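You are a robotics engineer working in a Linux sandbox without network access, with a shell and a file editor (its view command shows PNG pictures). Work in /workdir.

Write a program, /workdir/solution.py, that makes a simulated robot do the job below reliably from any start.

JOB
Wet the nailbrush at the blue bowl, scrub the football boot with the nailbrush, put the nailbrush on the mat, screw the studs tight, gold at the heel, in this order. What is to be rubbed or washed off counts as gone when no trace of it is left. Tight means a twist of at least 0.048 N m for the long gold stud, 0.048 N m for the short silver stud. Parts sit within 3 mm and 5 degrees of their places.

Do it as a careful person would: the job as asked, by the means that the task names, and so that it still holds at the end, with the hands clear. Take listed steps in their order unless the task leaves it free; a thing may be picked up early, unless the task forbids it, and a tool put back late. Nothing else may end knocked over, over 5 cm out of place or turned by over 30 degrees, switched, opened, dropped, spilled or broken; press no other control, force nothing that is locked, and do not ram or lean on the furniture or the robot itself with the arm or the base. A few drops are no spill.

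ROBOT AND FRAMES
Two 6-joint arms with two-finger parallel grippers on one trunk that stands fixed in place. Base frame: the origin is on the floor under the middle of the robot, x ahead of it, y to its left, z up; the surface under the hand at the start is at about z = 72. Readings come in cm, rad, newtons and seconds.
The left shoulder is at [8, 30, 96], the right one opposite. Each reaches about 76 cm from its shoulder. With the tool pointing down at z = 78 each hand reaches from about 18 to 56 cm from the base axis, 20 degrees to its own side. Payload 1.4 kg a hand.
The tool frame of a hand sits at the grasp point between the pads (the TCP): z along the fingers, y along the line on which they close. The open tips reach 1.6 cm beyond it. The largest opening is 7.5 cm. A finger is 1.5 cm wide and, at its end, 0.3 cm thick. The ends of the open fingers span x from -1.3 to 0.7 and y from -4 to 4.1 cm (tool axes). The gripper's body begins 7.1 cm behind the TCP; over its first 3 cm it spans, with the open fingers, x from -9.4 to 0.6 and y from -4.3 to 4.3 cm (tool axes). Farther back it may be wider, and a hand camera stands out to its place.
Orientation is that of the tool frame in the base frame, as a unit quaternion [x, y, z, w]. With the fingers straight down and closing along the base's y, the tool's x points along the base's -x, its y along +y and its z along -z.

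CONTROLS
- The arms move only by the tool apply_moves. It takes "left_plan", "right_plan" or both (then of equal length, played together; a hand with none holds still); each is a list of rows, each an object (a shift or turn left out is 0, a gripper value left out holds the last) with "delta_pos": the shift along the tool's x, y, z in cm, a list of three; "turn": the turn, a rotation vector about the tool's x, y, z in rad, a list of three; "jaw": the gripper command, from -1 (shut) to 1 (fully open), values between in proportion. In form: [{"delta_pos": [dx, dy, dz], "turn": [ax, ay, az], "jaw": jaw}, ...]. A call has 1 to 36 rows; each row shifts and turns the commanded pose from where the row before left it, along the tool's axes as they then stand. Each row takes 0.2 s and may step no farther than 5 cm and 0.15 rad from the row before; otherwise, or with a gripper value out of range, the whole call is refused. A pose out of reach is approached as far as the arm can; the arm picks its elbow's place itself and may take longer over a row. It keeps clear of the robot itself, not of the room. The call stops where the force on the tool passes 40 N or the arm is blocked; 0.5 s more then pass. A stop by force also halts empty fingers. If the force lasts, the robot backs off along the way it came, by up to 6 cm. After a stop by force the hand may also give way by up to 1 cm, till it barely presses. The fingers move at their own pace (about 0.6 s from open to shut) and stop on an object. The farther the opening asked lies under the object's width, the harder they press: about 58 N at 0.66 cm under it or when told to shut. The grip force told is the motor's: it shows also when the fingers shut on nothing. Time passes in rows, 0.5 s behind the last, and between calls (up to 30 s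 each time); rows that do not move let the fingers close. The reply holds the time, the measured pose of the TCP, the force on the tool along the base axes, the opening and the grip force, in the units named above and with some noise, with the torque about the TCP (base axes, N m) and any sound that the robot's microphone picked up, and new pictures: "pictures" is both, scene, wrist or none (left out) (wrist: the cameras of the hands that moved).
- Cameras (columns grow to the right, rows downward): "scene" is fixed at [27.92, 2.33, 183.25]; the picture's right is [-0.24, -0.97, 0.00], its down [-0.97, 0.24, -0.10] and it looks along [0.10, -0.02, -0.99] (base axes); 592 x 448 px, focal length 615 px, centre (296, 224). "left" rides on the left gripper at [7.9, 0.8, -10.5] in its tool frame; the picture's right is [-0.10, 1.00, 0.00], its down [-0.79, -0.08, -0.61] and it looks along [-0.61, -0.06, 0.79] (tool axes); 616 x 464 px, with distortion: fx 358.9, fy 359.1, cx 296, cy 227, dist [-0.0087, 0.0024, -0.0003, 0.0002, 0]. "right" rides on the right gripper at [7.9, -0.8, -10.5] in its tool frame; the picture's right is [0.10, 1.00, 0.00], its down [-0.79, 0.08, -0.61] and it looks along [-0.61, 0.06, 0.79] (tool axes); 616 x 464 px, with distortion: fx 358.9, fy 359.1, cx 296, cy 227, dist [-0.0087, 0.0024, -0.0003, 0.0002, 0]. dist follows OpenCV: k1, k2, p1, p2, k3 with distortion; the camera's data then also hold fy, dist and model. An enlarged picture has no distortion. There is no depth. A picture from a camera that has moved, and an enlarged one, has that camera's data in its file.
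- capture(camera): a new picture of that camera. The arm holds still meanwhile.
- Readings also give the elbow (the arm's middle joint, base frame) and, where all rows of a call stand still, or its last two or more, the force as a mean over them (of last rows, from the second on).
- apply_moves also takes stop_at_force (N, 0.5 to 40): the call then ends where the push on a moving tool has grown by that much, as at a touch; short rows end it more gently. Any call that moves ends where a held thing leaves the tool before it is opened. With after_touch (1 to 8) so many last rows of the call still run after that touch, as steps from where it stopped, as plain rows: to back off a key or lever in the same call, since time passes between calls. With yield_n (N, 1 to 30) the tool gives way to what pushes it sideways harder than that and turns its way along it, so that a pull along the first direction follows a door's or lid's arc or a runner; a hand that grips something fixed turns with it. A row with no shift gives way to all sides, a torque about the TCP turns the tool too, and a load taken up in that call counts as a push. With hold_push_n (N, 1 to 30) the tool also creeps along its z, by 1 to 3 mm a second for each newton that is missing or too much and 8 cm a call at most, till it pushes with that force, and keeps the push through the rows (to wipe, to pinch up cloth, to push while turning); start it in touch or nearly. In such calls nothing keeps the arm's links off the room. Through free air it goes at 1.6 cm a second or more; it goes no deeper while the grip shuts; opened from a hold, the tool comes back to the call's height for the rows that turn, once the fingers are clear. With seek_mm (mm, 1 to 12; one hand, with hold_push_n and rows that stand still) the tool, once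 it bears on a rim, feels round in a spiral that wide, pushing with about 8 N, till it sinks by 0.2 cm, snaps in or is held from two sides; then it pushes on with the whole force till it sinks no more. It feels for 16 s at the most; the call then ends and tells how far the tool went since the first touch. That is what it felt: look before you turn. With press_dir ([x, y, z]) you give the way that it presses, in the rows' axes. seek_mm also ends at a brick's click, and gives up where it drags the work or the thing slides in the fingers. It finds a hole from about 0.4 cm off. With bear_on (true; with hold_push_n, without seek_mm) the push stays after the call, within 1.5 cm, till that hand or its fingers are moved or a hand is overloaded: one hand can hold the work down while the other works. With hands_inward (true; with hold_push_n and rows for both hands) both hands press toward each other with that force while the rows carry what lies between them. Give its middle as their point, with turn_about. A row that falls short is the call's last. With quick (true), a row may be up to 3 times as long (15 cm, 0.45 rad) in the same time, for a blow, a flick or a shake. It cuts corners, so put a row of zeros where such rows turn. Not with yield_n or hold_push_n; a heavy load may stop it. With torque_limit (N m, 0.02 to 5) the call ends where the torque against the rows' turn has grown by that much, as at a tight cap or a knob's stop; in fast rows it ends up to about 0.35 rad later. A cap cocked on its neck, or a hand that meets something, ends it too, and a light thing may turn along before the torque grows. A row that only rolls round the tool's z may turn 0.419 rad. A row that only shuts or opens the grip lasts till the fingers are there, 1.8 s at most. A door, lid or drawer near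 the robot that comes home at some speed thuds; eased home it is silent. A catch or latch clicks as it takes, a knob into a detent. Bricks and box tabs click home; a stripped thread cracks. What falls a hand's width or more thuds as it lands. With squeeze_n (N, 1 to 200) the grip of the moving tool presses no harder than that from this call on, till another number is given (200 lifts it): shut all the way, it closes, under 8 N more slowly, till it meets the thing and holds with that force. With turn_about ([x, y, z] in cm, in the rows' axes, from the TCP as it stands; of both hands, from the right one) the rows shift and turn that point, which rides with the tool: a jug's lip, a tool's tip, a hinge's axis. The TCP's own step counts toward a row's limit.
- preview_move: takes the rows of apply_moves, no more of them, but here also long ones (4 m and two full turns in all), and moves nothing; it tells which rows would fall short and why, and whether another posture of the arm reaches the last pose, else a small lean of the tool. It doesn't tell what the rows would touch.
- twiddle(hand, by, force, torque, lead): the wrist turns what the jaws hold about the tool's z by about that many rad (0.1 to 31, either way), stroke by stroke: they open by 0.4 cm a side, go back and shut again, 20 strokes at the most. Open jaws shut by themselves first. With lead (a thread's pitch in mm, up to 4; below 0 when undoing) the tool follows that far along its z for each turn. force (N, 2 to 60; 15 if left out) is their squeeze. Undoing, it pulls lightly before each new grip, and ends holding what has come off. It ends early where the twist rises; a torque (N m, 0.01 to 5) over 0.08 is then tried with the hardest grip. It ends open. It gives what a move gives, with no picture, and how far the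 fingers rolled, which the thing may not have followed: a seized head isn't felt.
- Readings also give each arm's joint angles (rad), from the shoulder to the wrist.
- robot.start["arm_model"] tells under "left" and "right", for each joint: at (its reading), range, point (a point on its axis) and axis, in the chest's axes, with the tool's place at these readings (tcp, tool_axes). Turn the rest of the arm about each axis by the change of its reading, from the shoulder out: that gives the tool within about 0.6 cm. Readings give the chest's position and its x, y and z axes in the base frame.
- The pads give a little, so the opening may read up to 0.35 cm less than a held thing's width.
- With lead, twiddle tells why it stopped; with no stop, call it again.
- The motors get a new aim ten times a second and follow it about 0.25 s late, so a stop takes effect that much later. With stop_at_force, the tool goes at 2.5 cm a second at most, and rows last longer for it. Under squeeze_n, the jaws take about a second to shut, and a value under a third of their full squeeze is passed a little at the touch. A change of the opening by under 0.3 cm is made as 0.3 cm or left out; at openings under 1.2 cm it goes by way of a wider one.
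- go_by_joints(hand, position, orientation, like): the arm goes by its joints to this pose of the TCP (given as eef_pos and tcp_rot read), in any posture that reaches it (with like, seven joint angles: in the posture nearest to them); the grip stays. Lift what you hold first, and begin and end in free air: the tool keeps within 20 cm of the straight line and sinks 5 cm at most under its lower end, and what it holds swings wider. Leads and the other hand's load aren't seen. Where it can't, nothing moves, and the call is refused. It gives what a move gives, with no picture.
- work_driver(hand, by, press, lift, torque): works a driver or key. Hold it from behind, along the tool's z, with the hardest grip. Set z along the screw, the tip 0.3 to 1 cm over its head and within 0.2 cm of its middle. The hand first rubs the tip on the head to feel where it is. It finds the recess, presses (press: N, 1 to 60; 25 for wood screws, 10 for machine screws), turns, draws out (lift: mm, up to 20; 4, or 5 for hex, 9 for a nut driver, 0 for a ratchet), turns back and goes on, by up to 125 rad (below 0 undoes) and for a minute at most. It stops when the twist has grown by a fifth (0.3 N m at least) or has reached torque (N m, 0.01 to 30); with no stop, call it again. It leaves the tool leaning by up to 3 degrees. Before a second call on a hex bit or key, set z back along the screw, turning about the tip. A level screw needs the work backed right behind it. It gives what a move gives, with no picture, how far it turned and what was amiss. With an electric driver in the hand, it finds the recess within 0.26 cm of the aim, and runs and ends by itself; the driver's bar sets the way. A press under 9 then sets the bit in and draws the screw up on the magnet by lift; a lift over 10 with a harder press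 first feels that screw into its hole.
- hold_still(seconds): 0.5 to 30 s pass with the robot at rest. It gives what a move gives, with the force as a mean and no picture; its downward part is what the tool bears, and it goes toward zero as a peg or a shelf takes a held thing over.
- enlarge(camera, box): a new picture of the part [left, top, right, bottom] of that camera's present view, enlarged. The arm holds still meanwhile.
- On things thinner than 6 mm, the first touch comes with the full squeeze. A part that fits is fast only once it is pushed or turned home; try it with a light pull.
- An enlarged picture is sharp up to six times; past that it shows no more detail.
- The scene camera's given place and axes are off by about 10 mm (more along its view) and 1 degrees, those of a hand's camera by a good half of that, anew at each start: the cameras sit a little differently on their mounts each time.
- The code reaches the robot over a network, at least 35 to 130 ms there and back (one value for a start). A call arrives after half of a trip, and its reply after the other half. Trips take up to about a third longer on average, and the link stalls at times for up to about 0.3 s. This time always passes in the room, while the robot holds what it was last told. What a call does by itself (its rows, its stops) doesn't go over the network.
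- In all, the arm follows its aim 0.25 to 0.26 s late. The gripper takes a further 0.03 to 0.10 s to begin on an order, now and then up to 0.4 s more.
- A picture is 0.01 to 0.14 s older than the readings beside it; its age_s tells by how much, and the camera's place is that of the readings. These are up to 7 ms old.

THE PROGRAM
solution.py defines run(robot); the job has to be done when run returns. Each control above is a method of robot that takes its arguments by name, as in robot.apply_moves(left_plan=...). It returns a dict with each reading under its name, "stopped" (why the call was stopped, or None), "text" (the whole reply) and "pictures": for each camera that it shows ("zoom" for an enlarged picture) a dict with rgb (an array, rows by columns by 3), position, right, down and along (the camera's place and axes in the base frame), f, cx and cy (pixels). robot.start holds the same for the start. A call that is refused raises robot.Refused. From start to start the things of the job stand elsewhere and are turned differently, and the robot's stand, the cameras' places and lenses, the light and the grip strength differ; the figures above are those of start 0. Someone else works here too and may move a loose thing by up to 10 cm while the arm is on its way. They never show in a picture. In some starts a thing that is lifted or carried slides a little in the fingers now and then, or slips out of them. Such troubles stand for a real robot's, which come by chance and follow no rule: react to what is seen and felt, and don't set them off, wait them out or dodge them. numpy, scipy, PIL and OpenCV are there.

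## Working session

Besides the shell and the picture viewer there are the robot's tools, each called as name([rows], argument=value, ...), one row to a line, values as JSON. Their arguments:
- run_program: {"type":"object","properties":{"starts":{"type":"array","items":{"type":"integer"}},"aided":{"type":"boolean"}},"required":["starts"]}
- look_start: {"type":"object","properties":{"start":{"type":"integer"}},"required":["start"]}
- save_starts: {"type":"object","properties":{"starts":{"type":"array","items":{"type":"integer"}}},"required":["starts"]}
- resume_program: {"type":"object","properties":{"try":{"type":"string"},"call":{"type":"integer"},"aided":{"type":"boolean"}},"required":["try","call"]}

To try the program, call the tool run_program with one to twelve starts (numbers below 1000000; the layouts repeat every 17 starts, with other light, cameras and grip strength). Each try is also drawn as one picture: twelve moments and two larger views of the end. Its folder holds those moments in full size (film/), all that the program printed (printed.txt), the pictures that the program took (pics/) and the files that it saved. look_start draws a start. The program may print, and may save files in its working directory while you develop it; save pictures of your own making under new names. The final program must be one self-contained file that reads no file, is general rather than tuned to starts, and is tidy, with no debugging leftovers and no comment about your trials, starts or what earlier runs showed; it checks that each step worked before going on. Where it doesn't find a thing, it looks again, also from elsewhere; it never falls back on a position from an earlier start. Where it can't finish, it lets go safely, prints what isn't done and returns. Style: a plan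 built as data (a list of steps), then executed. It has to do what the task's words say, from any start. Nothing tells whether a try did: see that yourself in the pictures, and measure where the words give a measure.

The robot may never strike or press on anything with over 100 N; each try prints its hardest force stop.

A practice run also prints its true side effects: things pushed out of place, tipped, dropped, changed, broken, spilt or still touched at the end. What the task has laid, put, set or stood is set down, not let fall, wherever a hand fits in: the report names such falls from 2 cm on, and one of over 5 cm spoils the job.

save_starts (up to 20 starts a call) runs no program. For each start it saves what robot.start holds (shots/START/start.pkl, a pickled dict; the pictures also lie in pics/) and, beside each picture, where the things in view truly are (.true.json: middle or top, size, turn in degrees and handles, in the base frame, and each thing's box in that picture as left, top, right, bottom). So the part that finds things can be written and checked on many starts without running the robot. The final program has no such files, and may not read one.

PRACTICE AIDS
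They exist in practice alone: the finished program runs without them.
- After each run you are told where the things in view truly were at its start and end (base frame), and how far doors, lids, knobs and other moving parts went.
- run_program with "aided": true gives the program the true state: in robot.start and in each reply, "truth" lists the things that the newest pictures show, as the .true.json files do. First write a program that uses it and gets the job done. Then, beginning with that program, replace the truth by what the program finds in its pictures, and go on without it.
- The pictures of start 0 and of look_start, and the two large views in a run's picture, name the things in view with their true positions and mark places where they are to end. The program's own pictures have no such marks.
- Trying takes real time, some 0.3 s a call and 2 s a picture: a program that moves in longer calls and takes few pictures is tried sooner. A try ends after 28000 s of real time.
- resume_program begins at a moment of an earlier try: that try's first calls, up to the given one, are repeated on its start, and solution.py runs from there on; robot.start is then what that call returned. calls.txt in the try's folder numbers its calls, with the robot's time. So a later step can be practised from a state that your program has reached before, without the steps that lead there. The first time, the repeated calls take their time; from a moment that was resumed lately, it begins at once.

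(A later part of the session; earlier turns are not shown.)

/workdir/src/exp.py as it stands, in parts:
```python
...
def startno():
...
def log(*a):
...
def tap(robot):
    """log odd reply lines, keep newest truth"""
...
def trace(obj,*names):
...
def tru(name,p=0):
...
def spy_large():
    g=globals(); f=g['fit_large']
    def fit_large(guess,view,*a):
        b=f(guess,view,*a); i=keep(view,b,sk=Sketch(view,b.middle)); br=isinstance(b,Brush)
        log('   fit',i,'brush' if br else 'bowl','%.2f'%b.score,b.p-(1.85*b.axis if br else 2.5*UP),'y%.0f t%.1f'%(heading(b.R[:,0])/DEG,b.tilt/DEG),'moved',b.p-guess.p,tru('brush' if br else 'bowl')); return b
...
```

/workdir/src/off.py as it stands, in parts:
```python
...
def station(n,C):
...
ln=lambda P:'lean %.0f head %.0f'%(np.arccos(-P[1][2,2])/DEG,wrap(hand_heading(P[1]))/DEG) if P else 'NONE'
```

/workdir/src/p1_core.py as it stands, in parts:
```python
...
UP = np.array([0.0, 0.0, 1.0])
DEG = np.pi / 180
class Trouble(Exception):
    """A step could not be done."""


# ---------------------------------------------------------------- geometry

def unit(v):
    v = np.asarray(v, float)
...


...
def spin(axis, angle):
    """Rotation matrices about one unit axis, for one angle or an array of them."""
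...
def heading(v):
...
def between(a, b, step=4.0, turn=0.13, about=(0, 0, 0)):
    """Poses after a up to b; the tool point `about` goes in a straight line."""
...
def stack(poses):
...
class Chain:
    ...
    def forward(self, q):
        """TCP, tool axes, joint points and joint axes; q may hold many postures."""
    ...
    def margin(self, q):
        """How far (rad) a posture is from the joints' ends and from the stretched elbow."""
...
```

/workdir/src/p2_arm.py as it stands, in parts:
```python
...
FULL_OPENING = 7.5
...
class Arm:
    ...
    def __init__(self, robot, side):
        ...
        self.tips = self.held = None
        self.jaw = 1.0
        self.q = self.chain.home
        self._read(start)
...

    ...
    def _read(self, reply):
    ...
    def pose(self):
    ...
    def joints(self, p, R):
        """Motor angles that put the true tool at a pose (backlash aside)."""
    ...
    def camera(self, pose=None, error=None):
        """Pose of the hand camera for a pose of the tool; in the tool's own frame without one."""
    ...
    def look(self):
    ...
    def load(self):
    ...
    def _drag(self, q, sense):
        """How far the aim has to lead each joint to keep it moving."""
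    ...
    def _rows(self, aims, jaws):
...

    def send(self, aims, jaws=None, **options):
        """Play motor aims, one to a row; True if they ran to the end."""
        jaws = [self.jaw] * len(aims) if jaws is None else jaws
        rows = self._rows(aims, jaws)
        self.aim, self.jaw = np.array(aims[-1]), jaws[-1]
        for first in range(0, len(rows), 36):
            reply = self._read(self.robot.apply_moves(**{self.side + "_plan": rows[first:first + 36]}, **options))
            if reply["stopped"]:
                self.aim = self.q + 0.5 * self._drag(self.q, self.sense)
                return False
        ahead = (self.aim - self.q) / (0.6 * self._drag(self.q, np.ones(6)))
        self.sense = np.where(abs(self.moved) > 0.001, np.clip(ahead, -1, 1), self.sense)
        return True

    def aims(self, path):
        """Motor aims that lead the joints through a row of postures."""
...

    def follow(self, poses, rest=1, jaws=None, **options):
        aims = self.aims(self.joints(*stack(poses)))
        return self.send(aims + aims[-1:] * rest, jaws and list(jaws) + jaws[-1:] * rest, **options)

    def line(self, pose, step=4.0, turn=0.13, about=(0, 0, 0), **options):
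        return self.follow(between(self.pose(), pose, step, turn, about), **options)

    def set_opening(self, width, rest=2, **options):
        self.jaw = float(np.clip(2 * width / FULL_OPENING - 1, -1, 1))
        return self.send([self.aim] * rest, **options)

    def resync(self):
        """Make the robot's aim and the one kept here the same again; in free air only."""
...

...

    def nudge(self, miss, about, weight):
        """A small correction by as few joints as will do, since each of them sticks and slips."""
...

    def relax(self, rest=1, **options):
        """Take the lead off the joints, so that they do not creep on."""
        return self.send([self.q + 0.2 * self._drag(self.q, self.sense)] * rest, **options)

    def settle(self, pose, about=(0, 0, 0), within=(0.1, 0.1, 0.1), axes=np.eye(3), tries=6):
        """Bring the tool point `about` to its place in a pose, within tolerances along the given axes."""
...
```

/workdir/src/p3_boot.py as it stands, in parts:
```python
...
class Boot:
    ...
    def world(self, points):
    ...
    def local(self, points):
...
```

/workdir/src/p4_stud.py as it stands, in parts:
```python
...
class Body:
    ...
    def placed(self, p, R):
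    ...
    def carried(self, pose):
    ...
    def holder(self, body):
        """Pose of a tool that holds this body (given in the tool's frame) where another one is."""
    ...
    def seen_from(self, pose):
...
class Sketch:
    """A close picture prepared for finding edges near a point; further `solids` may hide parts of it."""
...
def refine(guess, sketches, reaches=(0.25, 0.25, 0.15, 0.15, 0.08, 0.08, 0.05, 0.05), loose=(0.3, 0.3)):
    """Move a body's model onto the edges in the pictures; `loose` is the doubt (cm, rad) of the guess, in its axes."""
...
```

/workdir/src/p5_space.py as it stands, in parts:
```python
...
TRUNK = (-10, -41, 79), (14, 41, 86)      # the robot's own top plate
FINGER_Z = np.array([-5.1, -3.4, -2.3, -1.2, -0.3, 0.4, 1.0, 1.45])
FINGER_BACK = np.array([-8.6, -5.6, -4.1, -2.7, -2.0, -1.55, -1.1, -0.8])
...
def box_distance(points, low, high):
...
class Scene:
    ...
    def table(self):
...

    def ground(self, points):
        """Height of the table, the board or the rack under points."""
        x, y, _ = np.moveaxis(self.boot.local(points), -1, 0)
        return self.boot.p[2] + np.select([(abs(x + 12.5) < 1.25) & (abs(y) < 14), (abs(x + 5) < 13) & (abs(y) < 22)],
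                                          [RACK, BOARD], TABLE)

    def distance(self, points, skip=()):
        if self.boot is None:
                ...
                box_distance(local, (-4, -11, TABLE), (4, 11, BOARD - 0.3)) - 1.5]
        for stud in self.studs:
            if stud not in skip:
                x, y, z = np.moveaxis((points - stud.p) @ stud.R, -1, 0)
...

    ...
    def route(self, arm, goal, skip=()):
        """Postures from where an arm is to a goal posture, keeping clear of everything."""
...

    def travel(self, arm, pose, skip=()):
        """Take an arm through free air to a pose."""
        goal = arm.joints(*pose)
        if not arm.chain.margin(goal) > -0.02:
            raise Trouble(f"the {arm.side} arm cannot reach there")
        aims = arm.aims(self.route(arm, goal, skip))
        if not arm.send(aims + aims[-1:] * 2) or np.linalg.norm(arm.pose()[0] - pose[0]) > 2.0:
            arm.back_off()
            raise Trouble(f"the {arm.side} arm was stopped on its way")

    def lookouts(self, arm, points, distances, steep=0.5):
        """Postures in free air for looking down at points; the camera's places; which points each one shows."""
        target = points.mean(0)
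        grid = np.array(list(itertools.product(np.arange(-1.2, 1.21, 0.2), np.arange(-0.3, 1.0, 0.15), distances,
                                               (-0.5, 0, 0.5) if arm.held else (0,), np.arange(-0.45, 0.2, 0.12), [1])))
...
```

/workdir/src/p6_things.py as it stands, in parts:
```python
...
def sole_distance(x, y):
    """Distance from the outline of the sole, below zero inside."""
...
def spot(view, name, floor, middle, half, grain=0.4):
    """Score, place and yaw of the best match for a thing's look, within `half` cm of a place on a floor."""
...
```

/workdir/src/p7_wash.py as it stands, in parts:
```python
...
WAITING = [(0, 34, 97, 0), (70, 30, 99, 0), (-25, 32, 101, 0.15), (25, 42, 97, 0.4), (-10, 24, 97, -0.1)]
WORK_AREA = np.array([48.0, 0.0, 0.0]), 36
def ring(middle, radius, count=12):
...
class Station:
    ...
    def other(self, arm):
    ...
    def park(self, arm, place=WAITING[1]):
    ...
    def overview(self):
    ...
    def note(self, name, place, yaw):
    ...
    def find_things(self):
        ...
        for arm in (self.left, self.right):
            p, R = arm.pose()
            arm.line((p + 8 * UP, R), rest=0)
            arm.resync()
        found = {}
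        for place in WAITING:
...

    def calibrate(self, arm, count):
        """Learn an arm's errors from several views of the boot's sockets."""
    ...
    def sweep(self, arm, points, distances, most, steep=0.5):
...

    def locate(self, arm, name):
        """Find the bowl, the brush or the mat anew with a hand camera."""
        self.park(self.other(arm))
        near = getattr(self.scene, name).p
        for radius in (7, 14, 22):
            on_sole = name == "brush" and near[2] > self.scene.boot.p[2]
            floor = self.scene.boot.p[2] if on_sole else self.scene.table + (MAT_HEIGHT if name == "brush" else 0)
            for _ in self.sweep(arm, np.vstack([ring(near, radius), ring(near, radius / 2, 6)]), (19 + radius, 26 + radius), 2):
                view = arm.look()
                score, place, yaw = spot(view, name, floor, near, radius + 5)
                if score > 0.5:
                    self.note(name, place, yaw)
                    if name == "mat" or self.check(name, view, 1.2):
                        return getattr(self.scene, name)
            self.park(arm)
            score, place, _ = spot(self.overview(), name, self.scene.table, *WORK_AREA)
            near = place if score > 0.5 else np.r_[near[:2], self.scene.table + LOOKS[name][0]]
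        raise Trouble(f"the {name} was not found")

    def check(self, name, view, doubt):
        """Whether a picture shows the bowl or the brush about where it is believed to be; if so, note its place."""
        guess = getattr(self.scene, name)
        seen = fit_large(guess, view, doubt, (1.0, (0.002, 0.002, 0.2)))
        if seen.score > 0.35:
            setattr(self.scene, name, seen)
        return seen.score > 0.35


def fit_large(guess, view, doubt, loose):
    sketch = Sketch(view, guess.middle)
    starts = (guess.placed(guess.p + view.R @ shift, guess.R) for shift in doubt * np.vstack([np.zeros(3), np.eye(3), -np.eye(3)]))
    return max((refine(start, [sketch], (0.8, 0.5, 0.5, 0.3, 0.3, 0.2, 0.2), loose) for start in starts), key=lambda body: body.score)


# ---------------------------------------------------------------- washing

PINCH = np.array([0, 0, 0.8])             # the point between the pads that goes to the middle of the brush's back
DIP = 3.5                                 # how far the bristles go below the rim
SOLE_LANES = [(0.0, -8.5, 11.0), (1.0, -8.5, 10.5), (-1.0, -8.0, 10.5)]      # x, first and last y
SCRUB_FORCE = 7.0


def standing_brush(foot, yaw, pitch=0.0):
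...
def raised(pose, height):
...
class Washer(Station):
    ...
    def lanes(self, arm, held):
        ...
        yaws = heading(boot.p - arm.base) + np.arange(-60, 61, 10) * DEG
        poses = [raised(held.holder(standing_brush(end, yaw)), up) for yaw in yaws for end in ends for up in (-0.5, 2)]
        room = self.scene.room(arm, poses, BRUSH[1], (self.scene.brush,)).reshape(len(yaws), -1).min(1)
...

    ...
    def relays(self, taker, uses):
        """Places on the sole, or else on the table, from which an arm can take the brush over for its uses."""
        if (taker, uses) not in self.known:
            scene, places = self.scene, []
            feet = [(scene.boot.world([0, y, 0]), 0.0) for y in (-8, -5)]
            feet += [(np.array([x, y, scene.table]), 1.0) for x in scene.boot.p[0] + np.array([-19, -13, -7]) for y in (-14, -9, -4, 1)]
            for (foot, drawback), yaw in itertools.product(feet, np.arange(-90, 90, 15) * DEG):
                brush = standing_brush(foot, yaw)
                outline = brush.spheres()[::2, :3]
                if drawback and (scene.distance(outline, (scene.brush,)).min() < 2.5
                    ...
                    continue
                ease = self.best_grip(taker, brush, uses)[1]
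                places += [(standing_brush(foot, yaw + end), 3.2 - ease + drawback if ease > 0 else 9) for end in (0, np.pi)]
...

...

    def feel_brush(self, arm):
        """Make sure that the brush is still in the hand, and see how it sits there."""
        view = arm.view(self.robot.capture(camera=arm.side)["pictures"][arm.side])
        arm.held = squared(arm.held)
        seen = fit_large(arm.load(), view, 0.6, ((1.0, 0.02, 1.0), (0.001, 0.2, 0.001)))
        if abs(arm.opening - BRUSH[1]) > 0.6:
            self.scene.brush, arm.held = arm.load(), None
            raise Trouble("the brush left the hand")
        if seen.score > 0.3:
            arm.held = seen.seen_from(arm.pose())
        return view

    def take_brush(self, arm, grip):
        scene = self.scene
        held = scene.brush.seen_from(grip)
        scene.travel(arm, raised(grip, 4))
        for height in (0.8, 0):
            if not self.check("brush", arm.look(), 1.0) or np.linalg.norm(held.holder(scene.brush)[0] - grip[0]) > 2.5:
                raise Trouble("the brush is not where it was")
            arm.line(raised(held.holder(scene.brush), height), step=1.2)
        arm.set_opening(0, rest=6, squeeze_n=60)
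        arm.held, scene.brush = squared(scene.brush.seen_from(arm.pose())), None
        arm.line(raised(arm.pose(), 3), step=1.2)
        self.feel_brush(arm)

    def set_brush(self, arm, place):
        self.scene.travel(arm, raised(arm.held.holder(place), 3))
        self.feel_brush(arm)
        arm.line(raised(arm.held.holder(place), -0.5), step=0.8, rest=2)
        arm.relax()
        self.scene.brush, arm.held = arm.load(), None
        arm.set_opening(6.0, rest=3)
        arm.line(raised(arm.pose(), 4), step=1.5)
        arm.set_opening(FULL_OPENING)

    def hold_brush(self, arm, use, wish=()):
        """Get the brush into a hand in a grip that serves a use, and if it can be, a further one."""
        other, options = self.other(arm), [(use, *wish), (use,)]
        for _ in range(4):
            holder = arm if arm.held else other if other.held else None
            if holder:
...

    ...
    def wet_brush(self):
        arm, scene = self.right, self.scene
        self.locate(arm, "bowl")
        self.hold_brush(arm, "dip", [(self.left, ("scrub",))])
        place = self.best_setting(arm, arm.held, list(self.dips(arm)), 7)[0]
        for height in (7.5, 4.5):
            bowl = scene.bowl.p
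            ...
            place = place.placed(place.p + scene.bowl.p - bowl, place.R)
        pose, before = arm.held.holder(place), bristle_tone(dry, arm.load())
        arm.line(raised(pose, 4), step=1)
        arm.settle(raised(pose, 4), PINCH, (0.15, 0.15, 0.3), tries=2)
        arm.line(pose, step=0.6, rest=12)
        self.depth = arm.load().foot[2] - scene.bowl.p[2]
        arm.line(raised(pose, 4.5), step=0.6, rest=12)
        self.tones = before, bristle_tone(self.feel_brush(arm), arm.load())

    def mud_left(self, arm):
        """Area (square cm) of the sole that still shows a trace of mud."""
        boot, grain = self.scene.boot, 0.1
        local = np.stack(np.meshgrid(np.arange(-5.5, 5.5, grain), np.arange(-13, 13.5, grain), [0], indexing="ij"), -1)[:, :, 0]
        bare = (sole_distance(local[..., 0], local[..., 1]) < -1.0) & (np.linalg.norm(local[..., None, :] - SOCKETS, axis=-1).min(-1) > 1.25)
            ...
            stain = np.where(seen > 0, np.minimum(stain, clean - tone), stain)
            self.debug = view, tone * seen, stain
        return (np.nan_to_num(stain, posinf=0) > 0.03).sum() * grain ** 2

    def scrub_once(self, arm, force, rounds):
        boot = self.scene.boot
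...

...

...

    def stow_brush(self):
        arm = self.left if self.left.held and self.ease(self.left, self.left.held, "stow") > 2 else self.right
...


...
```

```bash
cd /workdir
python3 - <<'E'
def sub(f,a,b):
    s=open(f).read(); assert s.count(a)==1,(f,a,s.count(a)); open(f,'w').write(s.replace(a,b))
def cut(f,a,b,new):
    s=open(f).read(); i=s.index(a); j=s.index(b,i) if b else len(s); open(f,'w').write(s[:i]+new+s[j:])
sub('src/p1_core.py','''    """A step could not be done."""
''','''    """A step could not be done."""


class Stopped(Trouble):
    """The robot ended a move early."""
''')
A='src/p2_arm.py'
sub(A,'''        self.jaw = 1.0
''','''        self.jaw, self.astray = 1.0, False
''')
cut(A,'    def send(','    def aims(','''    def send(self, aims, jaws=None, **options):
        """Play motor aims, one to a row."""
        jaws = [self.jaw] * len(aims) if jaws is None else jaws
        rows = self._rows(aims, jaws)
        for first in range(0, len(rows), 36):
            reply = self._read(self.robot.apply_moves(**{self.side + "_plan": rows[first:first + 36]}, **options))
            if reply["stopped"]:
                self.aim, self.jaw, self.astray = self.q.copy(), jaws[-1], True
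                raise Stopped(reply["stopped"])
        self.aim, self.jaw = np.array(aims[-1]), jaws[-1]
        ahead = (self.aim - self.q) / (0.6 * self._drag(self.q, np.ones(6)))
        self.sense = np.where(abs(self.moved) > 0.001, np.clip(ahead, -1, 1), self.sense)

''')
sub(A,'        return self.send(aims + aims[-1:] * rest','        self.send(aims + aims[-1:] * rest')
sub(A,'        return self.follow(between','        self.follow(between')
sub(A,'        return self.send([self.aim] * rest','        self.send([self.aim] * rest')
sub(A,'        return self.send([self.q + 0.2','        self.send([self.q + 0.2')
cut(A,'    def resync(','    def nudge(','''    def rise(self, height, step=1.2):
        """Go up, or where the arm cannot, as nearly up as it can."""
        p, R = self.pose()
        inward = unit((self.base - p) * [1, 1, 0])
        for way in (UP, UP + 0.5 * inward, UP - 0.5 * inward, UP - R[:, 2], UP + inward, UP - inward, 0.5 * UP):
            poses = between((p, R), (p + height * way, R), step)
            if (self.chain.margin(self.joints(*stack(poses))) > -0.02).all():
                return self.follow(poses)

    def resync(self):
        """Make the robot's aim and the one kept here the same again; in free air only."""
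        self.aim = np.clip(self.q, self.chain.range[:, 0] + 0.01, self.chain.range[:, 1] - 0.01)
        p, R = self.chain.forward(self.aim)[:2]
        like = np.zeros(7)
        like[self.chain.index] = self.aim
        self._read(self.robot.go_by_joints(hand=self.side, position=p.tolist(), like=like.tolist(),
                                           orientation=Rotation.from_matrix(R).as_quat().tolist()))
        self.astray = False

    def back_off(self):
        """Get free after a stop: a little up, then in step with the robot again."""
        self.rise(3)
        self.resync()

''')
S='src/p5_space.py'
cut(S,'    def travel(','    def lookouts(','''    def travel(self, arm, pose, skip=()):
        """Take an arm through free air to a pose."""
        goal = arm.joints(*pose)
        if not arm.chain.margin(goal) > -0.02:
            raise Trouble(f"the {arm.side} arm cannot reach there")
        for _ in range(2):
            aims = arm.aims(self.route(arm, goal, skip))
            arm.send(aims + aims[-1:] * 2)
            if np.linalg.norm(arm.pose()[0] - pose[0]) < 1.5:
                return
            arm.resync()
        raise Trouble(f"the {arm.side} arm did not get there")

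''')
cut(S,'    def ground(','    def distance(','''    def ground(self, points):
        """Height of what lies under points: the sole (if they are above it), the rack, the board or the table."""
        x, y, z = np.moveaxis(self.boot.local(points), -1, 0)
        return self.boot.p[2] + np.select([(sole_distance(x, y) < 0) & (z > -2), (abs(x + 12.5) < 1.25) & (abs(y) < 14),
                                           (abs(x + 5) < 13) & (abs(y) < 22)], [0, RACK, BOARD], TABLE)

''')
sub(S,'''        for stud in self.studs:
''','''        if not self.studs:
            gaps.append(box_distance(local, *STUD_AREA))
        for stud in self.studs:
''')
sub(S,'''FINGER_Z =''','''STUD_AREA = (-24, -21, TABLE), (0, 23, BOARD + 2.5)       # in front of the boot
FINGER_Z =''')

W='src/p7_wash.py'
sub(W,'''            p, R = arm.pose()
            arm.line((p + 8 * UP, R), rest=0)
            arm.resync()
''','''            arm.rise(max(WAITING[0][2] - arm.pose()[0][2], 0), step=4)
            arm.resync()
''')
cut(W,'    def locate(','# ---------------------------------------------------------------- washing','''    def locate(self, arm, name):
        """Find the bowl, the brush or the mat anew with a hand camera."""
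        scene = self.scene
        self.park(self.other(arm))
        near = getattr(scene, name).p.copy()
        for radius in (7, 14, 22):
            floors = {scene.ground(near), scene.table + MAT_HEIGHT} if name == "brush" else {scene.table}
            near[2] = (max(floors) if radius < 10 else min(floors)) + LOOKS[name][0]
            for _ in self.sweep(arm, np.vstack([ring(near, radius), ring(near, radius / 2, 6)]), (19 + radius, 26 + radius), 2):
                view = arm.look()
                score, place, yaw = max((spot(view, name, floor, near, radius + 5) for floor in floors), key=lambda f: f[0])
                if score > 0.5:
                    self.note(name, place, yaw)
                    if name == "mat" or self.check(name, view, 1.2) or score > 0.75:
                        return getattr(scene, name)
            self.park(arm)
            view = self.overview()
            score, place, _ = max((spot(view, name, floor, *WORK_AREA) for floor in floors), key=lambda f: f[0])
            near = place if score > 0.5 else near
        raise Trouble(f"the {name} was not found")

    def check(self, name, view, doubt):
        """Whether a picture shows the bowl or the brush about where it is believed to be; if so, note its place."""
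        guess = getattr(self.scene, name)
        shifts = doubt * np.vstack([np.zeros(3), view.R.T, -view.R.T])
        seen = fit_large([guess.placed(guess.p + shift, guess.R) for shift in shifts], view, (1.0, (0.002, 0.002, 0.2)))
        if seen.score > 0.35:
            setattr(self.scene, name, seen)
        return seen.score > 0.35


def fit_large(guesses, view, loose, reaches=(0.8, 0.5, 0.5, 0.3, 0.3, 0.2, 0.2)):
    sketch = Sketch(view, guesses[0].middle)
    return max((refine(guess, [sketch], reaches, loose) for guess in guesses), key=lambda body: body.score)


''')
sub(W,'SCRUB_FORCE = 7.0\n','SCRUB_DEPTH, SCRUB_PITCH = 1.5, 3 * DEG    # the soft arm is aimed this far into the sole, and against its give\n')
cut(W,'            feet = [(scene.boot.world','                ease = self.best_grip(taker','''            feet = [(scene.boot.world([0, y, 0]), 0.0) for y in (-8, -5)]
            feet += [(scene.mat.p + y * scene.mat.R[:, 0], 0.5) for y in (-3, 0, 3)]
            for (foot, drawback), yaw in itertools.product(feet, np.arange(-90, 90, 15) * DEG):
                brush = standing_brush(foot, yaw)
''')
sub(W,'Places on the sole, or else on the table,','Places on the sole, or else on the mat,')
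cut(W,'    def feel_brush(','    def hold_brush(','''    def feel_brush(self, arm):
        """Make sure that the brush is still in the hand, and see how it has turned or slid there."""
        view = arm.view(self.robot.capture(camera=arm.side)["pictures"][arm.side])
        self.scene.brush, held, arm.held = arm.load(), arm.held, None
        if abs(arm.opening - BRUSH[1]) > 0.6:
            raise Trouble("the brush left the hand")
        turns = [spin((0, 1, 0), angle * DEG) for angle in (0, -5, 5, -10, 10, -18, 18)]
        turned = [held.placed(PINCH + R @ (held.p - PINCH), R @ held.R).carried(arm.pose()) for R in turns]
        seen = fit_large(turned, view, (0.015, (0.001, 0.2, 0.001)), (0.4, 0.3, 0.3, 0.2, 0.2))
        if seen.score < 0.5:
            slid = [seen.placed(seen.p + seen.R @ (x, 0, z), seen.R) for x in (-1.2, 0, 1.2) for z in (-0.6, 0, 0.6)]
            seen = fit_large(slid, view, ((0.1, 0.015, 0.1), (0.001, 0.05, 0.001)))
        self.scene.brush, arm.held = None, squared(seen.seen_from(arm.pose())) if seen.score > 0.3 else held
        return view

    def take_brush(self, arm, grip):
        scene = self.scene
        held = scene.brush.seen_from(grip)
        scene.travel(arm, raised(grip, 4))
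        for height in (0.8, 0):
            if not self.check("brush", arm.look(), 1.0) or np.linalg.norm(held.holder(scene.brush)[0] - grip[0]) > 2.5:
                raise Trouble("the brush is not where it was")
            arm.line(raised(held.holder(scene.brush), height), step=1.2)
        self.check("brush", arm.look(), 0.5)
        arm.set_opening(0, rest=6, squeeze_n=60)
        arm.held, scene.brush = squared(scene.brush.seen_from(arm.pose())), None
        arm.rise(3)
        self.feel_brush(arm)

    def set_brush(self, arm, place):
        self.scene.travel(arm, raised(arm.held.holder(place), 3))
        self.feel_brush(arm)
        arm.line(raised(arm.held.holder(place), -0.6), step=0.8, rest=2)
        arm.relax()
        brush, arm.held = arm.load(), None
        self.scene.brush = standing_brush(np.r_[brush.foot[:2], place.foot[2]], heading(brush.R[:, 0]))
        arm.set_opening(6.0, rest=3)
        arm.rise(4)
        arm.set_opening(FULL_OPENING)

''')
cut(W,'''        pose, before = arm.held.holder(place)''','    def mud_left(','''        pose, before = arm.held.holder(place), bristle_tone(dry, arm.load())
        for depth in (0, 0.4):
            arm.line(raised(pose, 4), step=1)
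            arm.settle(raised(pose, 4), PINCH, (0.15, 0.15, 0.3), tries=2)
            arm.line(raised(pose, -depth), step=0.6, rest=12)
            under = scene.bowl.p[2] - arm.load().foot[2] > DIP - 0.3
            arm.line(raised(pose, 4.5), step=0.6, rest=12)
            if bristle_tone(self.feel_brush(arm), arm.load()) < 0.85 * before or (under and depth):
                return
        raise Trouble("the bristles did not get wet")

''')
sub(W,'            self.debug = view, tone * seen, stain\n','')
cut(W,'    def scrub_once(','    def stow_brush(','''    def scrub_round(self, arm, depth):
        boot = self.scene.boot
        yaw = self.lanes(arm, arm.held)[0]

        def at(x, y, height):
            return raised(arm.held.holder(standing_brush(boot.world([x, y, 0]), yaw, SCRUB_PITCH)), height)

        self.scene.travel(arm, at(0, 0, 2.5))
        self.feel_brush(arm)
        poses = between(arm.pose(), at(0, 0, -depth), 0.6)
        for x, *ends in SOLE_LANES * 3:
            for y in ends:
                poses += between(poses[-1], at(x, y, -depth), 2.2)
        poses += between(poses[-1], at(0, 0, -depth), 2.2)
        arm.follow(poses + between(poses[-1], at(0, 0, 2.5), 1.2))
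        self.feel_brush(arm)

    def scrub(self):
        """Scrub till no mud shows, and one round more; wet the brush again if the mud stays."""
        arm, depth = self.left, SCRUB_DEPTH
        self.hold_brush(arm, "scrub", ["stow"])
        self.park(self.right)
        mud = self.mud_left(arm)
        for _ in range(6):
            self.scrub_round(arm, depth)
            before, mud = mud, self.mud_left(arm)
            if max(before, mud) < 0.1:
                return
            depth = min(depth + 0.3 * (mud > 0.6 * before), SCRUB_DEPTH + 0.6)
        self.wet_brush()
        raise Trouble("some mud is left")

''')
sub(W,'for up in (-0.5, 2)]','for up in (-0.3, 2.5)]')
sub(W,'''        self.locate(arm, "bowl")
        self.hold_brush(arm, "dip", [(self.left, ("scrub",))])
''','''        self.locate(arm, "bowl")
        self.hold_brush(arm, "dip", [(self.left, ("scrub",))])
        self.park(self.left)
''')
s=open('src/exp.py').read()
s=s.replace('''    def fit_large(guess,view,*a):
        b=f(guess,view,*a);''','''    def fit_large(guesses,view,*a):
        guess=guesses[0]; b=f(guesses,view,*a);''')
s+='''
def attempt(J,name,*a,tries=4):
    for i in range(tries):
        try:
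            for arm in (J.left,J.right):
                if arm.astray: arm.back_off()
            return getattr(J,name)(*a)
        except Trouble as e:
            import traceback; log('TROUBLE',name,e,[f.name for f in traceback.extract_tb(e.__traceback__) if f.name!='w'][1:])
    raise RuntimeError('gave up '+name)
def spy_travel(J):
    for arm in (J.left,J.right):
        def w(real=arm.resync,arm=arm):
            if not arm.astray and abs(arm.aim-arm.q).max()>.05: log('   RESYNC',arm.side,'aim',arm.aim,'q',arm.q)
            real()
        arm.resync=w
'''
open('src/exp.py','w').write(s)
E
cat > solution.py <<'E'
import sys; sys.path.insert(0,'/workdir/src')
import dev,pickle,time; dev.load(globals()); exec(open('/workdir/src/exp.py').read())
@guard
def run(robot):
    n=startno(); tap(robot); spy_large(); J=Washer(robot); sc=J.scene; L,A=J.left,J.right; spy_travel(J)
    trace(J,'calibrate','locate','take_brush','set_brush','hold_brush','scrub_round','wet_brush','stow_brush')
    def mud(arm,real=J.mud_left):
        m=real(arm); log('MUD %.1f'%m,tru('boot')); return m
    J.mud_left=mud
    def tone(*a,real=bristle_tone):
        t=real(*a); log('  tone %.2f'%t); return t
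    globals()['bristle_tone']=tone
    attempt(J,'find_things'); log(sc.boot.p,sc.boot.yaw,sc.bowl.p,sc.brush.p,sc.mat.p)
    for arm,c in ((L,5),(A,4)):
        attempt(J,'calibrate',arm,c); e=arm.error; log('cal',len(arm.sightings),arm.tips is not None,'%.2f'%arm.calibrate(),e[:6]/DEG,e[6:9],'boot',sc.boot.p,sc.boot.yaw/DEG)
    for s in ('wet_brush','scrub','stow_brush'): attempt(J,s)
    J.park(L); J.park(A); log('DONE cpu %.0f'%time.process_time())
E
python3 -c "
exec(open('/workdir/src/off.py').read())
for n in (1,2,13):
    J,get=station(n,Washer); t=time.time(); r=J.relays(J.left,('scrub',)); print(n,sum(d<9 for _,d in r),len(r),time.time()-t, ln(J.best_grip(J.right,J.scene.brush,('dip',(J.left,('scrub',))))[0]))
"
```

```text
1 100 120 0.666398286819458 lean 40 head 90
2 92 120 0.5742607116699219 lean 50 head 34
13 84 120 0.5785377025604248 lean 40 head 115
```

run_program(starts=[0,1,2,4,6,7,9,10,11,13,15,16], aided=true)

```text
start 0: the program ran to its end; ended at 304 s after 138 calls; force stops 0; side effects: none; picture: runs/018_start0/film.png
truly, at the start (base frame, cm): nailbrush middle [37.1, -24.2, 74.1], turned 94.0 degrees; blue bowl middle [54.9, -23.9, 74.5], turned -18.0 degrees; football boot middle [50.0, 9.0, 82.0], turned -90.0 degrees; mat top [36.5, -25.0, 72.3], turned -90.0 degrees; long gold stud middle [40.4, 15.7, 74.1], turned -122.0 degrees; long gold stud middle [28.1, 5.3, 72.8], turned 9.0 degrees; short silver stud middle [35.8, 26.9, 73.9], turned 66.0 degrees; short silver stud middle [37.5, 11.5, 74.3], turned -39.0 degrees; short silver stud middle [41.5, 4.5, 73.9], turned 89.0 degrees; short silver stud middle [42.5, -9.2, 73.9], turned 153.0 degrees; iron shoe last middle [50.0, 9.0, 79.0], turned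 -90.0 degrees; small green work board middle [45.0, 9.0, 72.9], turned -90.0 degrees; leaflet middle [80.9, 43.5, 85.3], turned -90.0 degrees
truly, at the end (base frame, cm): nailbrush middle [36.3, -25.1, 74.1], turned -90.0 degrees; blue bowl middle [54.9, -23.9, 74.5], turned -18.0 degrees; football boot middle [50.0, 9.0, 82.0], turned -90.0 degrees; mat top [36.5, -25.0, 72.3], turned -90.0 degrees; long gold stud middle [40.4, 15.7, 74.1], turned -122.0 degrees; long gold stud middle [28.1, 5.3, 72.8], turned 9.0 degrees; short silver stud middle [35.8, 26.9, 73.9], turned 66.0 degrees; short silver stud middle [37.5, 11.5, 74.3], turned -39.0 degrees; short silver stud middle [41.5, 4.5, 73.9], turned 89.0 degrees; short silver stud middle [42.5, -9.2, 73.9], turned 153.0 degrees

start 1: the program ran to its end; ended at 353 s after 147 calls; force stops 0; side effects: none; picture: runs/018_start1/film.png
truly, at the start (base frame, cm): nailbrush middle [31.9, -20.1, 74.1], turned 90.0 degrees; blue bowl middle [54.4, -24.8, 74.5], turned -122.0 degrees; football boot middle [50.0, 14.0, 82.0], turned -90.0 degrees; mat top [36.5, -20.0, 72.3], turned -90.0 degrees; long gold stud middle [32.5, 24.6, 74.1], turned -175.0 degrees; long gold stud middle [32.5, 12.6, 74.1], turned -98.0 degrees; short silver stud middle [42.7, 31.4, 73.9], turned 116.0 degrees; short silver stud middle [40.4, 21.9, 73.9], turned 146.0 degrees; short silver stud middle [32.6, 3.8, 73.9], turned 123.0 degrees; short silver stud middle [43.1, -1.1, 73.9], turned 108.0 degrees; iron shoe last middle [50.0, 14.0, 79.0], turned -90.0 degrees; small green work board middle [45.0, 14.0, 72.9], turned -90.0 degrees
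truly, at the end (base frame, cm): nailbrush middle [36.6, -19.5, 74.1], turned 71.0 degrees; blue bowl middle [54.4, -24.8, 74.5], turned -122.0 degrees; football boot middle [50.0, 14.0, 82.0], turned -90.0 degrees; mat top [36.5, -20.0, 72.3], turned -90.0 degrees; long gold stud middle [32.5, 24.6, 74.1], turned -175.0 degrees; long gold stud middle [32.5, 12.6, 74.1], turned -98.0 degrees; short silver stud middle [42.7, 31.4, 73.9], turned 116.0 degrees; short silver stud middle [32.6, 3.8, 73.9], turned 123.0 degrees; short silver stud middle [43.1, -1.1, 73.9], turned 108.0 degrees

start 2: the program ran to its end; ended at 395 s after 167 calls; force stops 0; side effects: none; picture: runs/018_start2/film.png
truly, at the start (base frame, cm): nailbrush middle [42.3, -8.2, 74.1], turned 34.0 degrees; blue bowl middle [71.9, -10.8, 74.5], turned 80.0 degrees; football boot middle [60.0, 24.0, 82.0], turned -90.0 degrees; mat top [46.5, -10.0, 72.3], turned -90.0 degrees; long gold stud middle [42.9, 33.0, 74.1], turned 57.0 degrees; long gold stud middle [51.4, 22.9, 74.1], turned -152.0 degrees; short silver stud middle [49.2, 42.2, 73.9], turned 137.0 degrees; short silver stud middle [44.8, 25.6, 73.9], turned -148.0 degrees; short silver stud middle [40.8, 18.9, 73.0], turned 118.0 degrees; short silver stud middle [49.6, 7.4, 73.9], turned 40.0 degrees; small green work board middle [55.0, 24.0, 72.9], turned -90.0 degrees; iron shoe last middle [60.0, 24.0, 79.0], turned -90.0 degrees
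truly, at the end (base frame, cm): nailbrush middle [46.2, -9.9, 74.1], turned 110.0 degrees; blue bowl middle [72.0, -10.7, 74.5], turned 80.0 degrees; football boot middle [60.0, 24.0, 82.0], turned -90.0 degrees; mat top [46.5, -10.0, 72.3], turned -90.0 degrees; long gold stud middle [42.9, 33.0, 74.1], turned 57.0 degrees; long gold stud middle [51.4, 22.9, 74.1], turned -152.0 degrees; short silver stud middle [49.2, 42.2, 73.9], turned 137.0 degrees; short silver stud middle [44.8, 25.6, 73.9], turned -148.0 degrees; short silver stud middle [40.8, 18.9, 73.0], turned 118.0 degrees; short silver stud middle [49.6, 7.4, 73.9], turned 40.0 degrees

start 4: the program ran to its end; ended at 319 s after 137 calls; force stops 0; side effects: none; picture: runs/018_start4/film.png
truly, at the start (base frame, cm): nailbrush middle [42.9, -14.5, 74.1], turned -25.0 degrees; blue bowl middle [70.3, -14.5, 74.5], turned -104.0 degrees; football boot middle [60.0, 19.0, 82.0], turned -90.0 degrees; mat top [46.5, -15.0, 72.3], turned -90.0 degrees; long gold stud middle [52.2, 33.4, 74.1], turned -178.0 degrees; long gold stud middle [44.9, 15.6, 74.1], turned 124.0 degrees; short silver stud middle [37.1, 38.7, 72.8], turned 124.0 degrees; short silver stud middle [45.2, 22.2, 73.9], turned 110.0 degrees; short silver stud middle [47.5, 11.5, 74.3], turned -22.0 degrees; short silver stud middle [44.2, 5.9, 73.9], turned 123.0 degrees; small green work board middle [55.0, 19.0, 72.9], turned -90.0 degrees; iron shoe last middle [60.0, 19.0, 79.0], turned -90.0 degrees
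truly, at the end (base frame, cm): nailbrush middle [46.6, -14.4, 74.1], turned 80.0 degrees; blue bowl middle [70.3, -14.5, 74.5], turned -104.0 degrees; football boot middle [60.0, 19.0, 82.0], turned -90.0 degrees; mat top [46.5, -15.0, 72.3], turned -90.0 degrees; long gold stud middle [52.2, 33.4, 74.1], turned -178.0 degrees; long gold stud middle [44.9, 15.6, 74.1], turned 124.0 degrees; short silver stud middle [37.1, 38.7, 72.8], turned 124.0 degrees; short silver stud middle [45.2, 22.2, 73.9], turned 110.0 degrees; short silver stud middle [47.5, 11.5, 74.3], turned -22.0 degrees; short silver stud middle [44.2, 5.9, 73.9], turned 123.0 degrees

start 6: the program ran to its end; ended at 392 s after 154 calls; force stops 0; side effects: none; picture: runs/018_start6/film.png
truly, at the start (base frame, cm): nailbrush middle [46.8, -19.3, 74.1], turned 119.0 degrees; blue bowl middle [62.5, -22.9, 74.5], turned -143.0 degrees; football boot middle [55.0, 14.0, 82.0], turned -90.0 degrees; mat top [41.5, -20.0, 72.3], turned -90.0 degrees; long gold stud middle [35.0, 19.6, 72.8], turned 99.0 degrees; long gold stud middle [39.0, 11.7, 74.1], turned 87.0 degrees; short silver stud middle [38.3, 27.0, 73.9], turned 23.0 degrees; short silver stud middle [42.5, 16.5, 74.3], turned -39.0 degrees; short silver stud middle [34.8, 6.8, 72.9], turned -121.0 degrees; short silver stud middle [41.4, -2.5, 73.9], turned -140.0 degrees; iron shoe last middle [55.0, 14.0, 79.0], turned -90.0 degrees; small green work board middle [50.0, 14.0, 72.9], turned -90.0 degrees
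truly, at the end (base frame, cm): nailbrush middle [41.2, -19.5, 74.1], turned -101.0 degrees; blue bowl middle [62.5, -22.9, 74.5], turned -143.0 degrees; football boot middle [55.0, 14.0, 82.0], turned -90.0 degrees; mat top [41.5, -20.0, 72.3], turned -90.0 degrees; long gold stud middle [35.0, 19.6, 72.8], turned 99.0 degrees; long gold stud middle [39.0, 11.7, 74.1], turned 87.0 degrees; short silver stud middle [38.3, 27.0, 73.9], turned 23.0 degrees; short silver stud middle [42.5, 16.5, 74.3], turned -39.0 degrees; short silver stud middle [34.8, 6.8, 72.9], turned -121.0 degrees; short silver stud middle [41.4, -2.5, 73.9], turned -140.0 degrees

start 7: the program ran to its end; ended at 513 s after 207 calls; force stops 0; side effects: none; picture: runs/018_start7/film.png
truly, at the start (base frame, cm): nailbrush middle [31.2, -10.4, 74.1], turned -70.0 degrees; blue bowl middle [51.6, -13.8, 74.5], turned 90.0 degrees; football boot middle [50.0, 19.0, 82.0], turned -90.0 degrees; mat top [36.5, -15.0, 72.3], turned -90.0 degrees; long gold stud middle [37.5, 26.5, 74.5], turned -90.0 degrees; long gold stud middle [33.4, 16.3, 74.1], turned -130.0 degrees; short silver stud middle [28.8, 34.4, 73.0], turned 55.0 degrees; short silver stud middle [40.0, 18.0, 73.9], turned 82.0 degrees; short silver stud middle [30.9, 10.9, 73.0], turned -142.0 degrees; short silver stud middle [36.2, -0.3, 73.9], turned 11.0 degrees; iron shoe last middle [50.0, 19.0, 79.0], turned -90.0 degrees; small green work board middle [45.0, 19.0, 72.9], turned -90.0 degrees
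truly, at the end (base frame, cm): nailbrush middle [39.8, 42.3, 74.4], turned -31.0 degrees; blue bowl middle [51.6, -13.8, 74.5], turned 90.0 degrees; football boot middle [50.1, 18.4, 82.0], turned -91.0 degrees; mat top [36.5, -15.0, 72.3], turned -90.0 degrees; long gold stud middle [37.5, 26.1, 74.5], turned -90.0 degrees; long gold stud middle [33.4, 15.9, 74.1], turned -130.0 degrees; short silver stud middle [28.8, 34.4, 73.0], turned 55.0 degrees; short silver stud middle [40.0, 17.6, 73.9], turned 82.0 degrees; short silver stud middle [30.9, 10.9, 73.0], turned -142.0 degrees; short silver stud middle [36.2, -0.7, 73.9], turned 11.0 degrees; iron shoe last middle [50.1, 18.4, 79.0], turned -91.0 degrees; small green work board middle [45.1, 18.5, 72.9], turned -90.0 degrees
EXC RuntimeError('gave up scrub')

start 9: the program ran to its end; ended at 150 s after 96 calls; force stops 0; side effects: boot brush is still touched; boot brush does not stay where it was left; picture: runs/018_start9/film.png
truly, at the start (base frame, cm): nailbrush middle [49.9, -21.1, 74.1], turned -95.0 degrees; blue bowl middle [67.5, -19.1, 74.5], turned -146.0 degrees; football boot middle [60.0, 14.0, 82.0], turned -90.0 degrees; mat top [46.5, -20.0, 72.3], turned -90.0 degrees; long gold stud middle [43.1, 19.2, 74.1], turned 49.0 degrees; long gold stud middle [40.9, 11.9, 73.2], turned -125.0 degrees; short silver stud middle [42.2, 31.0, 73.9], turned 104.0 degrees; short silver stud middle [44.7, 14.3, 73.7], turned 96.0 degrees; short silver stud middle [52.0, 9.0, 73.9], turned 109.0 degrees; short silver stud middle [42.4, 1.5, 73.9], turned -145.0 degrees; small green work board middle [55.0, 14.0, 72.9], turned -90.0 degrees; iron shoe last middle [60.0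, 14.0, 79.0], turned -90.0 degrees
truly, at the end (base frame, cm): nailbrush middle [59.4, 14.2, 89.5], turned -26.0 degrees; blue bowl middle [67.5, -19.1, 74.5], turned -146.0 degrees; football boot middle [60.0, 14.0, 82.0], turned -90.0 degrees; long gold stud middle [43.1, 19.2, 74.1], turned 49.0 degrees; long gold stud middle [40.9, 11.9, 73.2], turned -125.0 degrees; short silver stud middle [42.2, 31.0, 73.9], turned 104.0 degrees; short silver stud middle [44.7, 14.3, 73.7], turned 96.0 degrees; short silver stud middle [52.0, 9.0, 73.9], turned 109.0 degrees; short silver stud middle [42.4, 1.5, 73.9], turned -145.0 degrees; iron shoe last middle [60.0, 14.0, 79.0], turned -90.0 degrees; small green work board middle [55.0, 14.0, 72.9], turned -90.0 degrees; leaflet middle [90.9, 3.5, 85.3], turned -90.0 degrees
EXC RuntimeError('gave up scrub')

start 10: the program ran to its end; ended at 330 s after 157 calls; force stops 0; side effects: none; picture: runs/018_start10/film.png
truly, at the start (base frame, cm): nailbrush middle [44.0, -20.1, 74.1], turned -69.0 degrees; blue bowl middle [58.6, -23.8, 74.5], turned -49.0 degrees; football boot middle [60.0, 9.0, 82.0], turned -90.0 degrees; mat top [46.5, -25.0, 72.3], turned -90.0 degrees; long gold stud middle [39.4, 16.0, 72.8], turned -117.0 degrees; long gold stud middle [51.6, 4.3, 74.1], turned -42.0 degrees; short silver stud middle [37.4, 30.5, 72.8], turned 27.0 degrees; short silver stud middle [51.7, 11.3, 73.9], turned 140.0 degrees; short silver stud middle [42.9, 1.0, 73.9], turned -115.0 degrees; short silver stud middle [48.3, -7.5, 73.9], turned 60.0 degrees; small green work board middle [55.0, 9.0, 72.9], turned -90.0 degrees; iron shoe last middle [60.0, 9.0, 79.0], turned -90.0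 degrees
truly, at the end (base frame, cm): nailbrush middle [45.7, -25.4, 74.1], turned -90.0 degrees; blue bowl middle [58.5, -23.8, 74.5], turned -49.0 degrees; football boot middle [60.0, 9.0, 82.0], turned -90.0 degrees; mat top [46.5, -25.0, 72.3], turned -90.0 degrees; long gold stud middle [39.4, 16.0, 72.8], turned -117.0 degrees; short silver stud middle [37.4, 30.5, 72.8], turned 27.0 degrees; short silver stud middle [51.7, 11.3, 73.9], turned 140.0 degrees; short silver stud middle [42.9, 1.0, 73.9], turned -115.0 degrees; short silver stud middle [48.3, -7.5, 73.9], turned 60.0 degrees

start 11: the program ran to its end; ended at 1764 s after 615 calls; force stops 0; side effects: boot brush is still touched; picture: runs/018_start11/film.png
truly, at the start (base frame, cm): nailbrush middle [34.8, -30.1, 74.1], turned 14.0 degrees; blue bowl middle [51.3, -22.0, 74.5], turned 88.0 degrees; football boot middle [50.0, 9.0, 82.0], turned -90.0 degrees; mat top [36.5, -25.0, 72.3], turned -90.0 degrees; long gold stud middle [29.7, 18.5, 72.9], turned 67.0 degrees; long gold stud middle [33.2, 4.1, 74.1], turned -130.0 degrees; short silver stud middle [40.9, 21.5, 73.9], turned -79.0 degrees; short silver stud middle [39.7, 11.8, 73.8], turned 56.0 degrees; short silver stud middle [42.0, -3.5, 73.9], turned 89.0 degrees; short silver stud middle [37.3, -10.4, 73.9], turned 137.0 degrees; iron shoe last middle [50.0, 9.0, 79.0], turned -90.0 degrees; small green work board middle [45.0, 9.0, 72.9], turned -90.0 degrees; leaflet middle [80.9, 43.5, 85.3], turned -90.0 degrees
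truly, at the end (base frame, cm): nailbrush middle [50.3, -22.2, 79.5], turned 11.0 degrees; blue bowl middle [51.0, -22.1, 74.5], turned 87.0 degrees; football boot middle [49.8, 10.5, 82.0], turned -92.0 degrees; long gold stud middle [29.7, 18.5, 72.9], turned 67.0 degrees; long gold stud middle [33.2, 4.8, 74.1], turned -130.0 degrees; short silver stud middle [39.7, 12.5, 73.8], turned 53.0 degrees; short silver stud middle [42.1, -2.8, 73.9], turned 90.0 degrees; short silver stud middle [37.4, -9.7, 73.9], turned 137.0 degrees; small green work board middle [45.1, 10.1, 72.9], turned -90.0 degrees; iron shoe last middle [49.7, 10.5, 79.0], turned -92.0 degrees; leaflet middle [80.9, -1.5, 85.3], turned -90.0 degrees
EXC RuntimeError('gave up scrub')

start 13: the program ran to its end; ended at 582 s after 227 calls; force stops 0; side effects: none; picture: runs/018_start13/film.png
truly, at the start (base frame, cm): nailbrush middle [49.6, -16.2, 74.1], turned 115.0 degrees; blue bowl middle [68.0, -17.5, 74.5], turned 27.0 degrees; football boot middle [60.0, 19.0, 82.0], turned -90.0 degrees; mat top [46.5, -15.0, 72.3], turned -90.0 degrees; long gold stud middle [39.4, 30.0, 72.8], turned -42.0 degrees; long gold stud middle [44.1, 19.9, 74.1], turned 154.0 degrees; short silver stud middle [54.6, 37.9, 73.9], turned -127.0 degrees; short silver stud middle [40.7, 24.3, 73.0], turned 68.0 degrees; short silver stud middle [51.6, 14.4, 73.9], turned 113.0 degrees; short silver stud middle [43.1, 5.0, 73.9], turned 136.0 degrees; small green work board middle [55.0, 19.0, 72.9], turned -90.0 degrees; iron shoe last middle [60.0, 19.0, 79.0], turned -90.0 degrees
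truly, at the end (base frame, cm): nailbrush middle [45.8, -14.1, 74.1], turned -100.0 degrees; blue bowl middle [68.0, -17.5, 74.5], turned 27.0 degrees; football boot middle [60.1, 18.9, 82.0], turned -90.0 degrees; mat top [46.5, -15.0, 72.3], turned -90.0 degrees; long gold stud middle [39.4, 30.0, 72.8], turned -42.0 degrees; long gold stud middle [44.1, 19.8, 74.1], turned 154.0 degrees; short silver stud middle [54.6, 37.8, 73.9], turned -127.0 degrees; short silver stud middle [40.7, 24.3, 73.0], turned 68.0 degrees; short silver stud middle [43.1, 4.9, 73.9], turned 136.0 degrees

start 15: the program ran to its end; ended at 322 s after 137 calls; force stops 0; side effects: none; picture: runs/018_start15/film.png
truly, at the start (base frame, cm): nailbrush middle [29.7, -15.2, 74.1], turned -66.0 degrees; blue bowl middle [54.0, -19.3, 74.5], turned 116.0 degrees; football boot middle [45.0, 19.0, 82.0], turned -90.0 degrees; mat top [31.5, -15.0, 72.3], turned -90.0 degrees; long gold stud middle [37.1, 33.0, 74.1], turned -173.0 degrees; long gold stud middle [28.9, 21.8, 73.8], turned -104.0 degrees; short silver stud middle [41.4, 36.9, 73.9], turned 136.0 degrees; short silver stud middle [36.1, 24.2, 73.9], turned -71.0 degrees; short silver stud middle [37.1, 14.2, 73.9], turned 88.0 degrees; short silver stud middle [31.6, 3.7, 73.9], turned -28.0 degrees; iron shoe last middle [45.0, 19.0, 79.0], turned -90.0 degrees; small green work board middle [40.0, 19.0, 72.9], turned -90.0 degrees; leaflet middle [75.9, 8.5, 85.3], turned -90.0 degrees; leaflet middle [75.9, 53.5, 85.3], turned -90.0 degrees
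truly, at the end (base frame, cm): nailbrush middle [30.9, -14.6, 74.1], turned -110.0 degrees; blue bowl middle [54.0, -19.3, 74.5], turned 117.0 degrees; football boot middle [45.0, 19.0, 82.0], turned -90.0 degrees; mat top [31.5, -15.0, 72.3], turned -90.0 degrees

start 16: the program ran to its end; ended at 1698 s after 618 calls; force stops 0; side effects: boot brush is still touched; picture: runs/018_start16/film.png
truly, at the start (base frame, cm): nailbrush middle [32.6, -16.1, 74.1], turned -132.0 degrees; blue bowl middle [56.5, -16.1, 74.5], turned -14.0 degrees; football boot middle [50.0, 19.0, 82.0], turned -90.0 degrees; mat top [36.5, -15.0, 72.3], turned -90.0 degrees; long gold stud middle [37.5, 26.5, 74.5], turned -90.0 degrees; long gold stud middle [41.2, 18.3, 73.8], turned -117.0 degrees; short silver stud middle [30.5, 29.2, 73.0], turned -74.0 degrees; short silver stud middle [32.1, 21.7, 73.9], turned 23.0 degrees; short silver stud middle [34.6, 15.2, 73.9], turned 133.0 degrees; short silver stud middle [40.1, 7.1, 73.9], turned -108.0 degrees; iron shoe last middle [50.0, 19.0, 79.0], turned -90.0 degrees; small green work board middle [45.0, 19.0, 72.9], turned -90.0 degrees
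truly, at the end (base frame, cm): nailbrush middle [55.6, -16.2, 79.5], turned 16.0 degrees; blue bowl middle [56.3, -16.1, 74.5], turned -14.0 degrees; football boot middle [50.2, 18.5, 82.0], turned -91.0 degrees; mat top [36.5, -15.0, 72.3], turned -90.0 degrees; long gold stud middle [37.5, 26.2, 74.5], turned -90.0 degrees; long gold stud middle [41.1, 17.9, 73.8], turned -117.0 degrees; short silver stud middle [30.5, 29.2, 73.0], turned -74.0 degrees; short silver stud middle [32.1, 21.4, 73.9], turned 23.0 degrees; short silver stud middle [34.6, 14.9, 73.9], turned 133.0 degrees; short silver stud middle [40.1, 6.7, 73.9], turned -109.0 degrees; leaflet middle [80.9, 8.5, 85.3], turned -90.0 degrees; iron shoe last middle [50.1, 18.5, 79.0], turned -91.0 degrees; small green work board middle [45.1, 18.6, 72.9], turned -90.0 degrees
EXC RuntimeError('gave up scrub')
```

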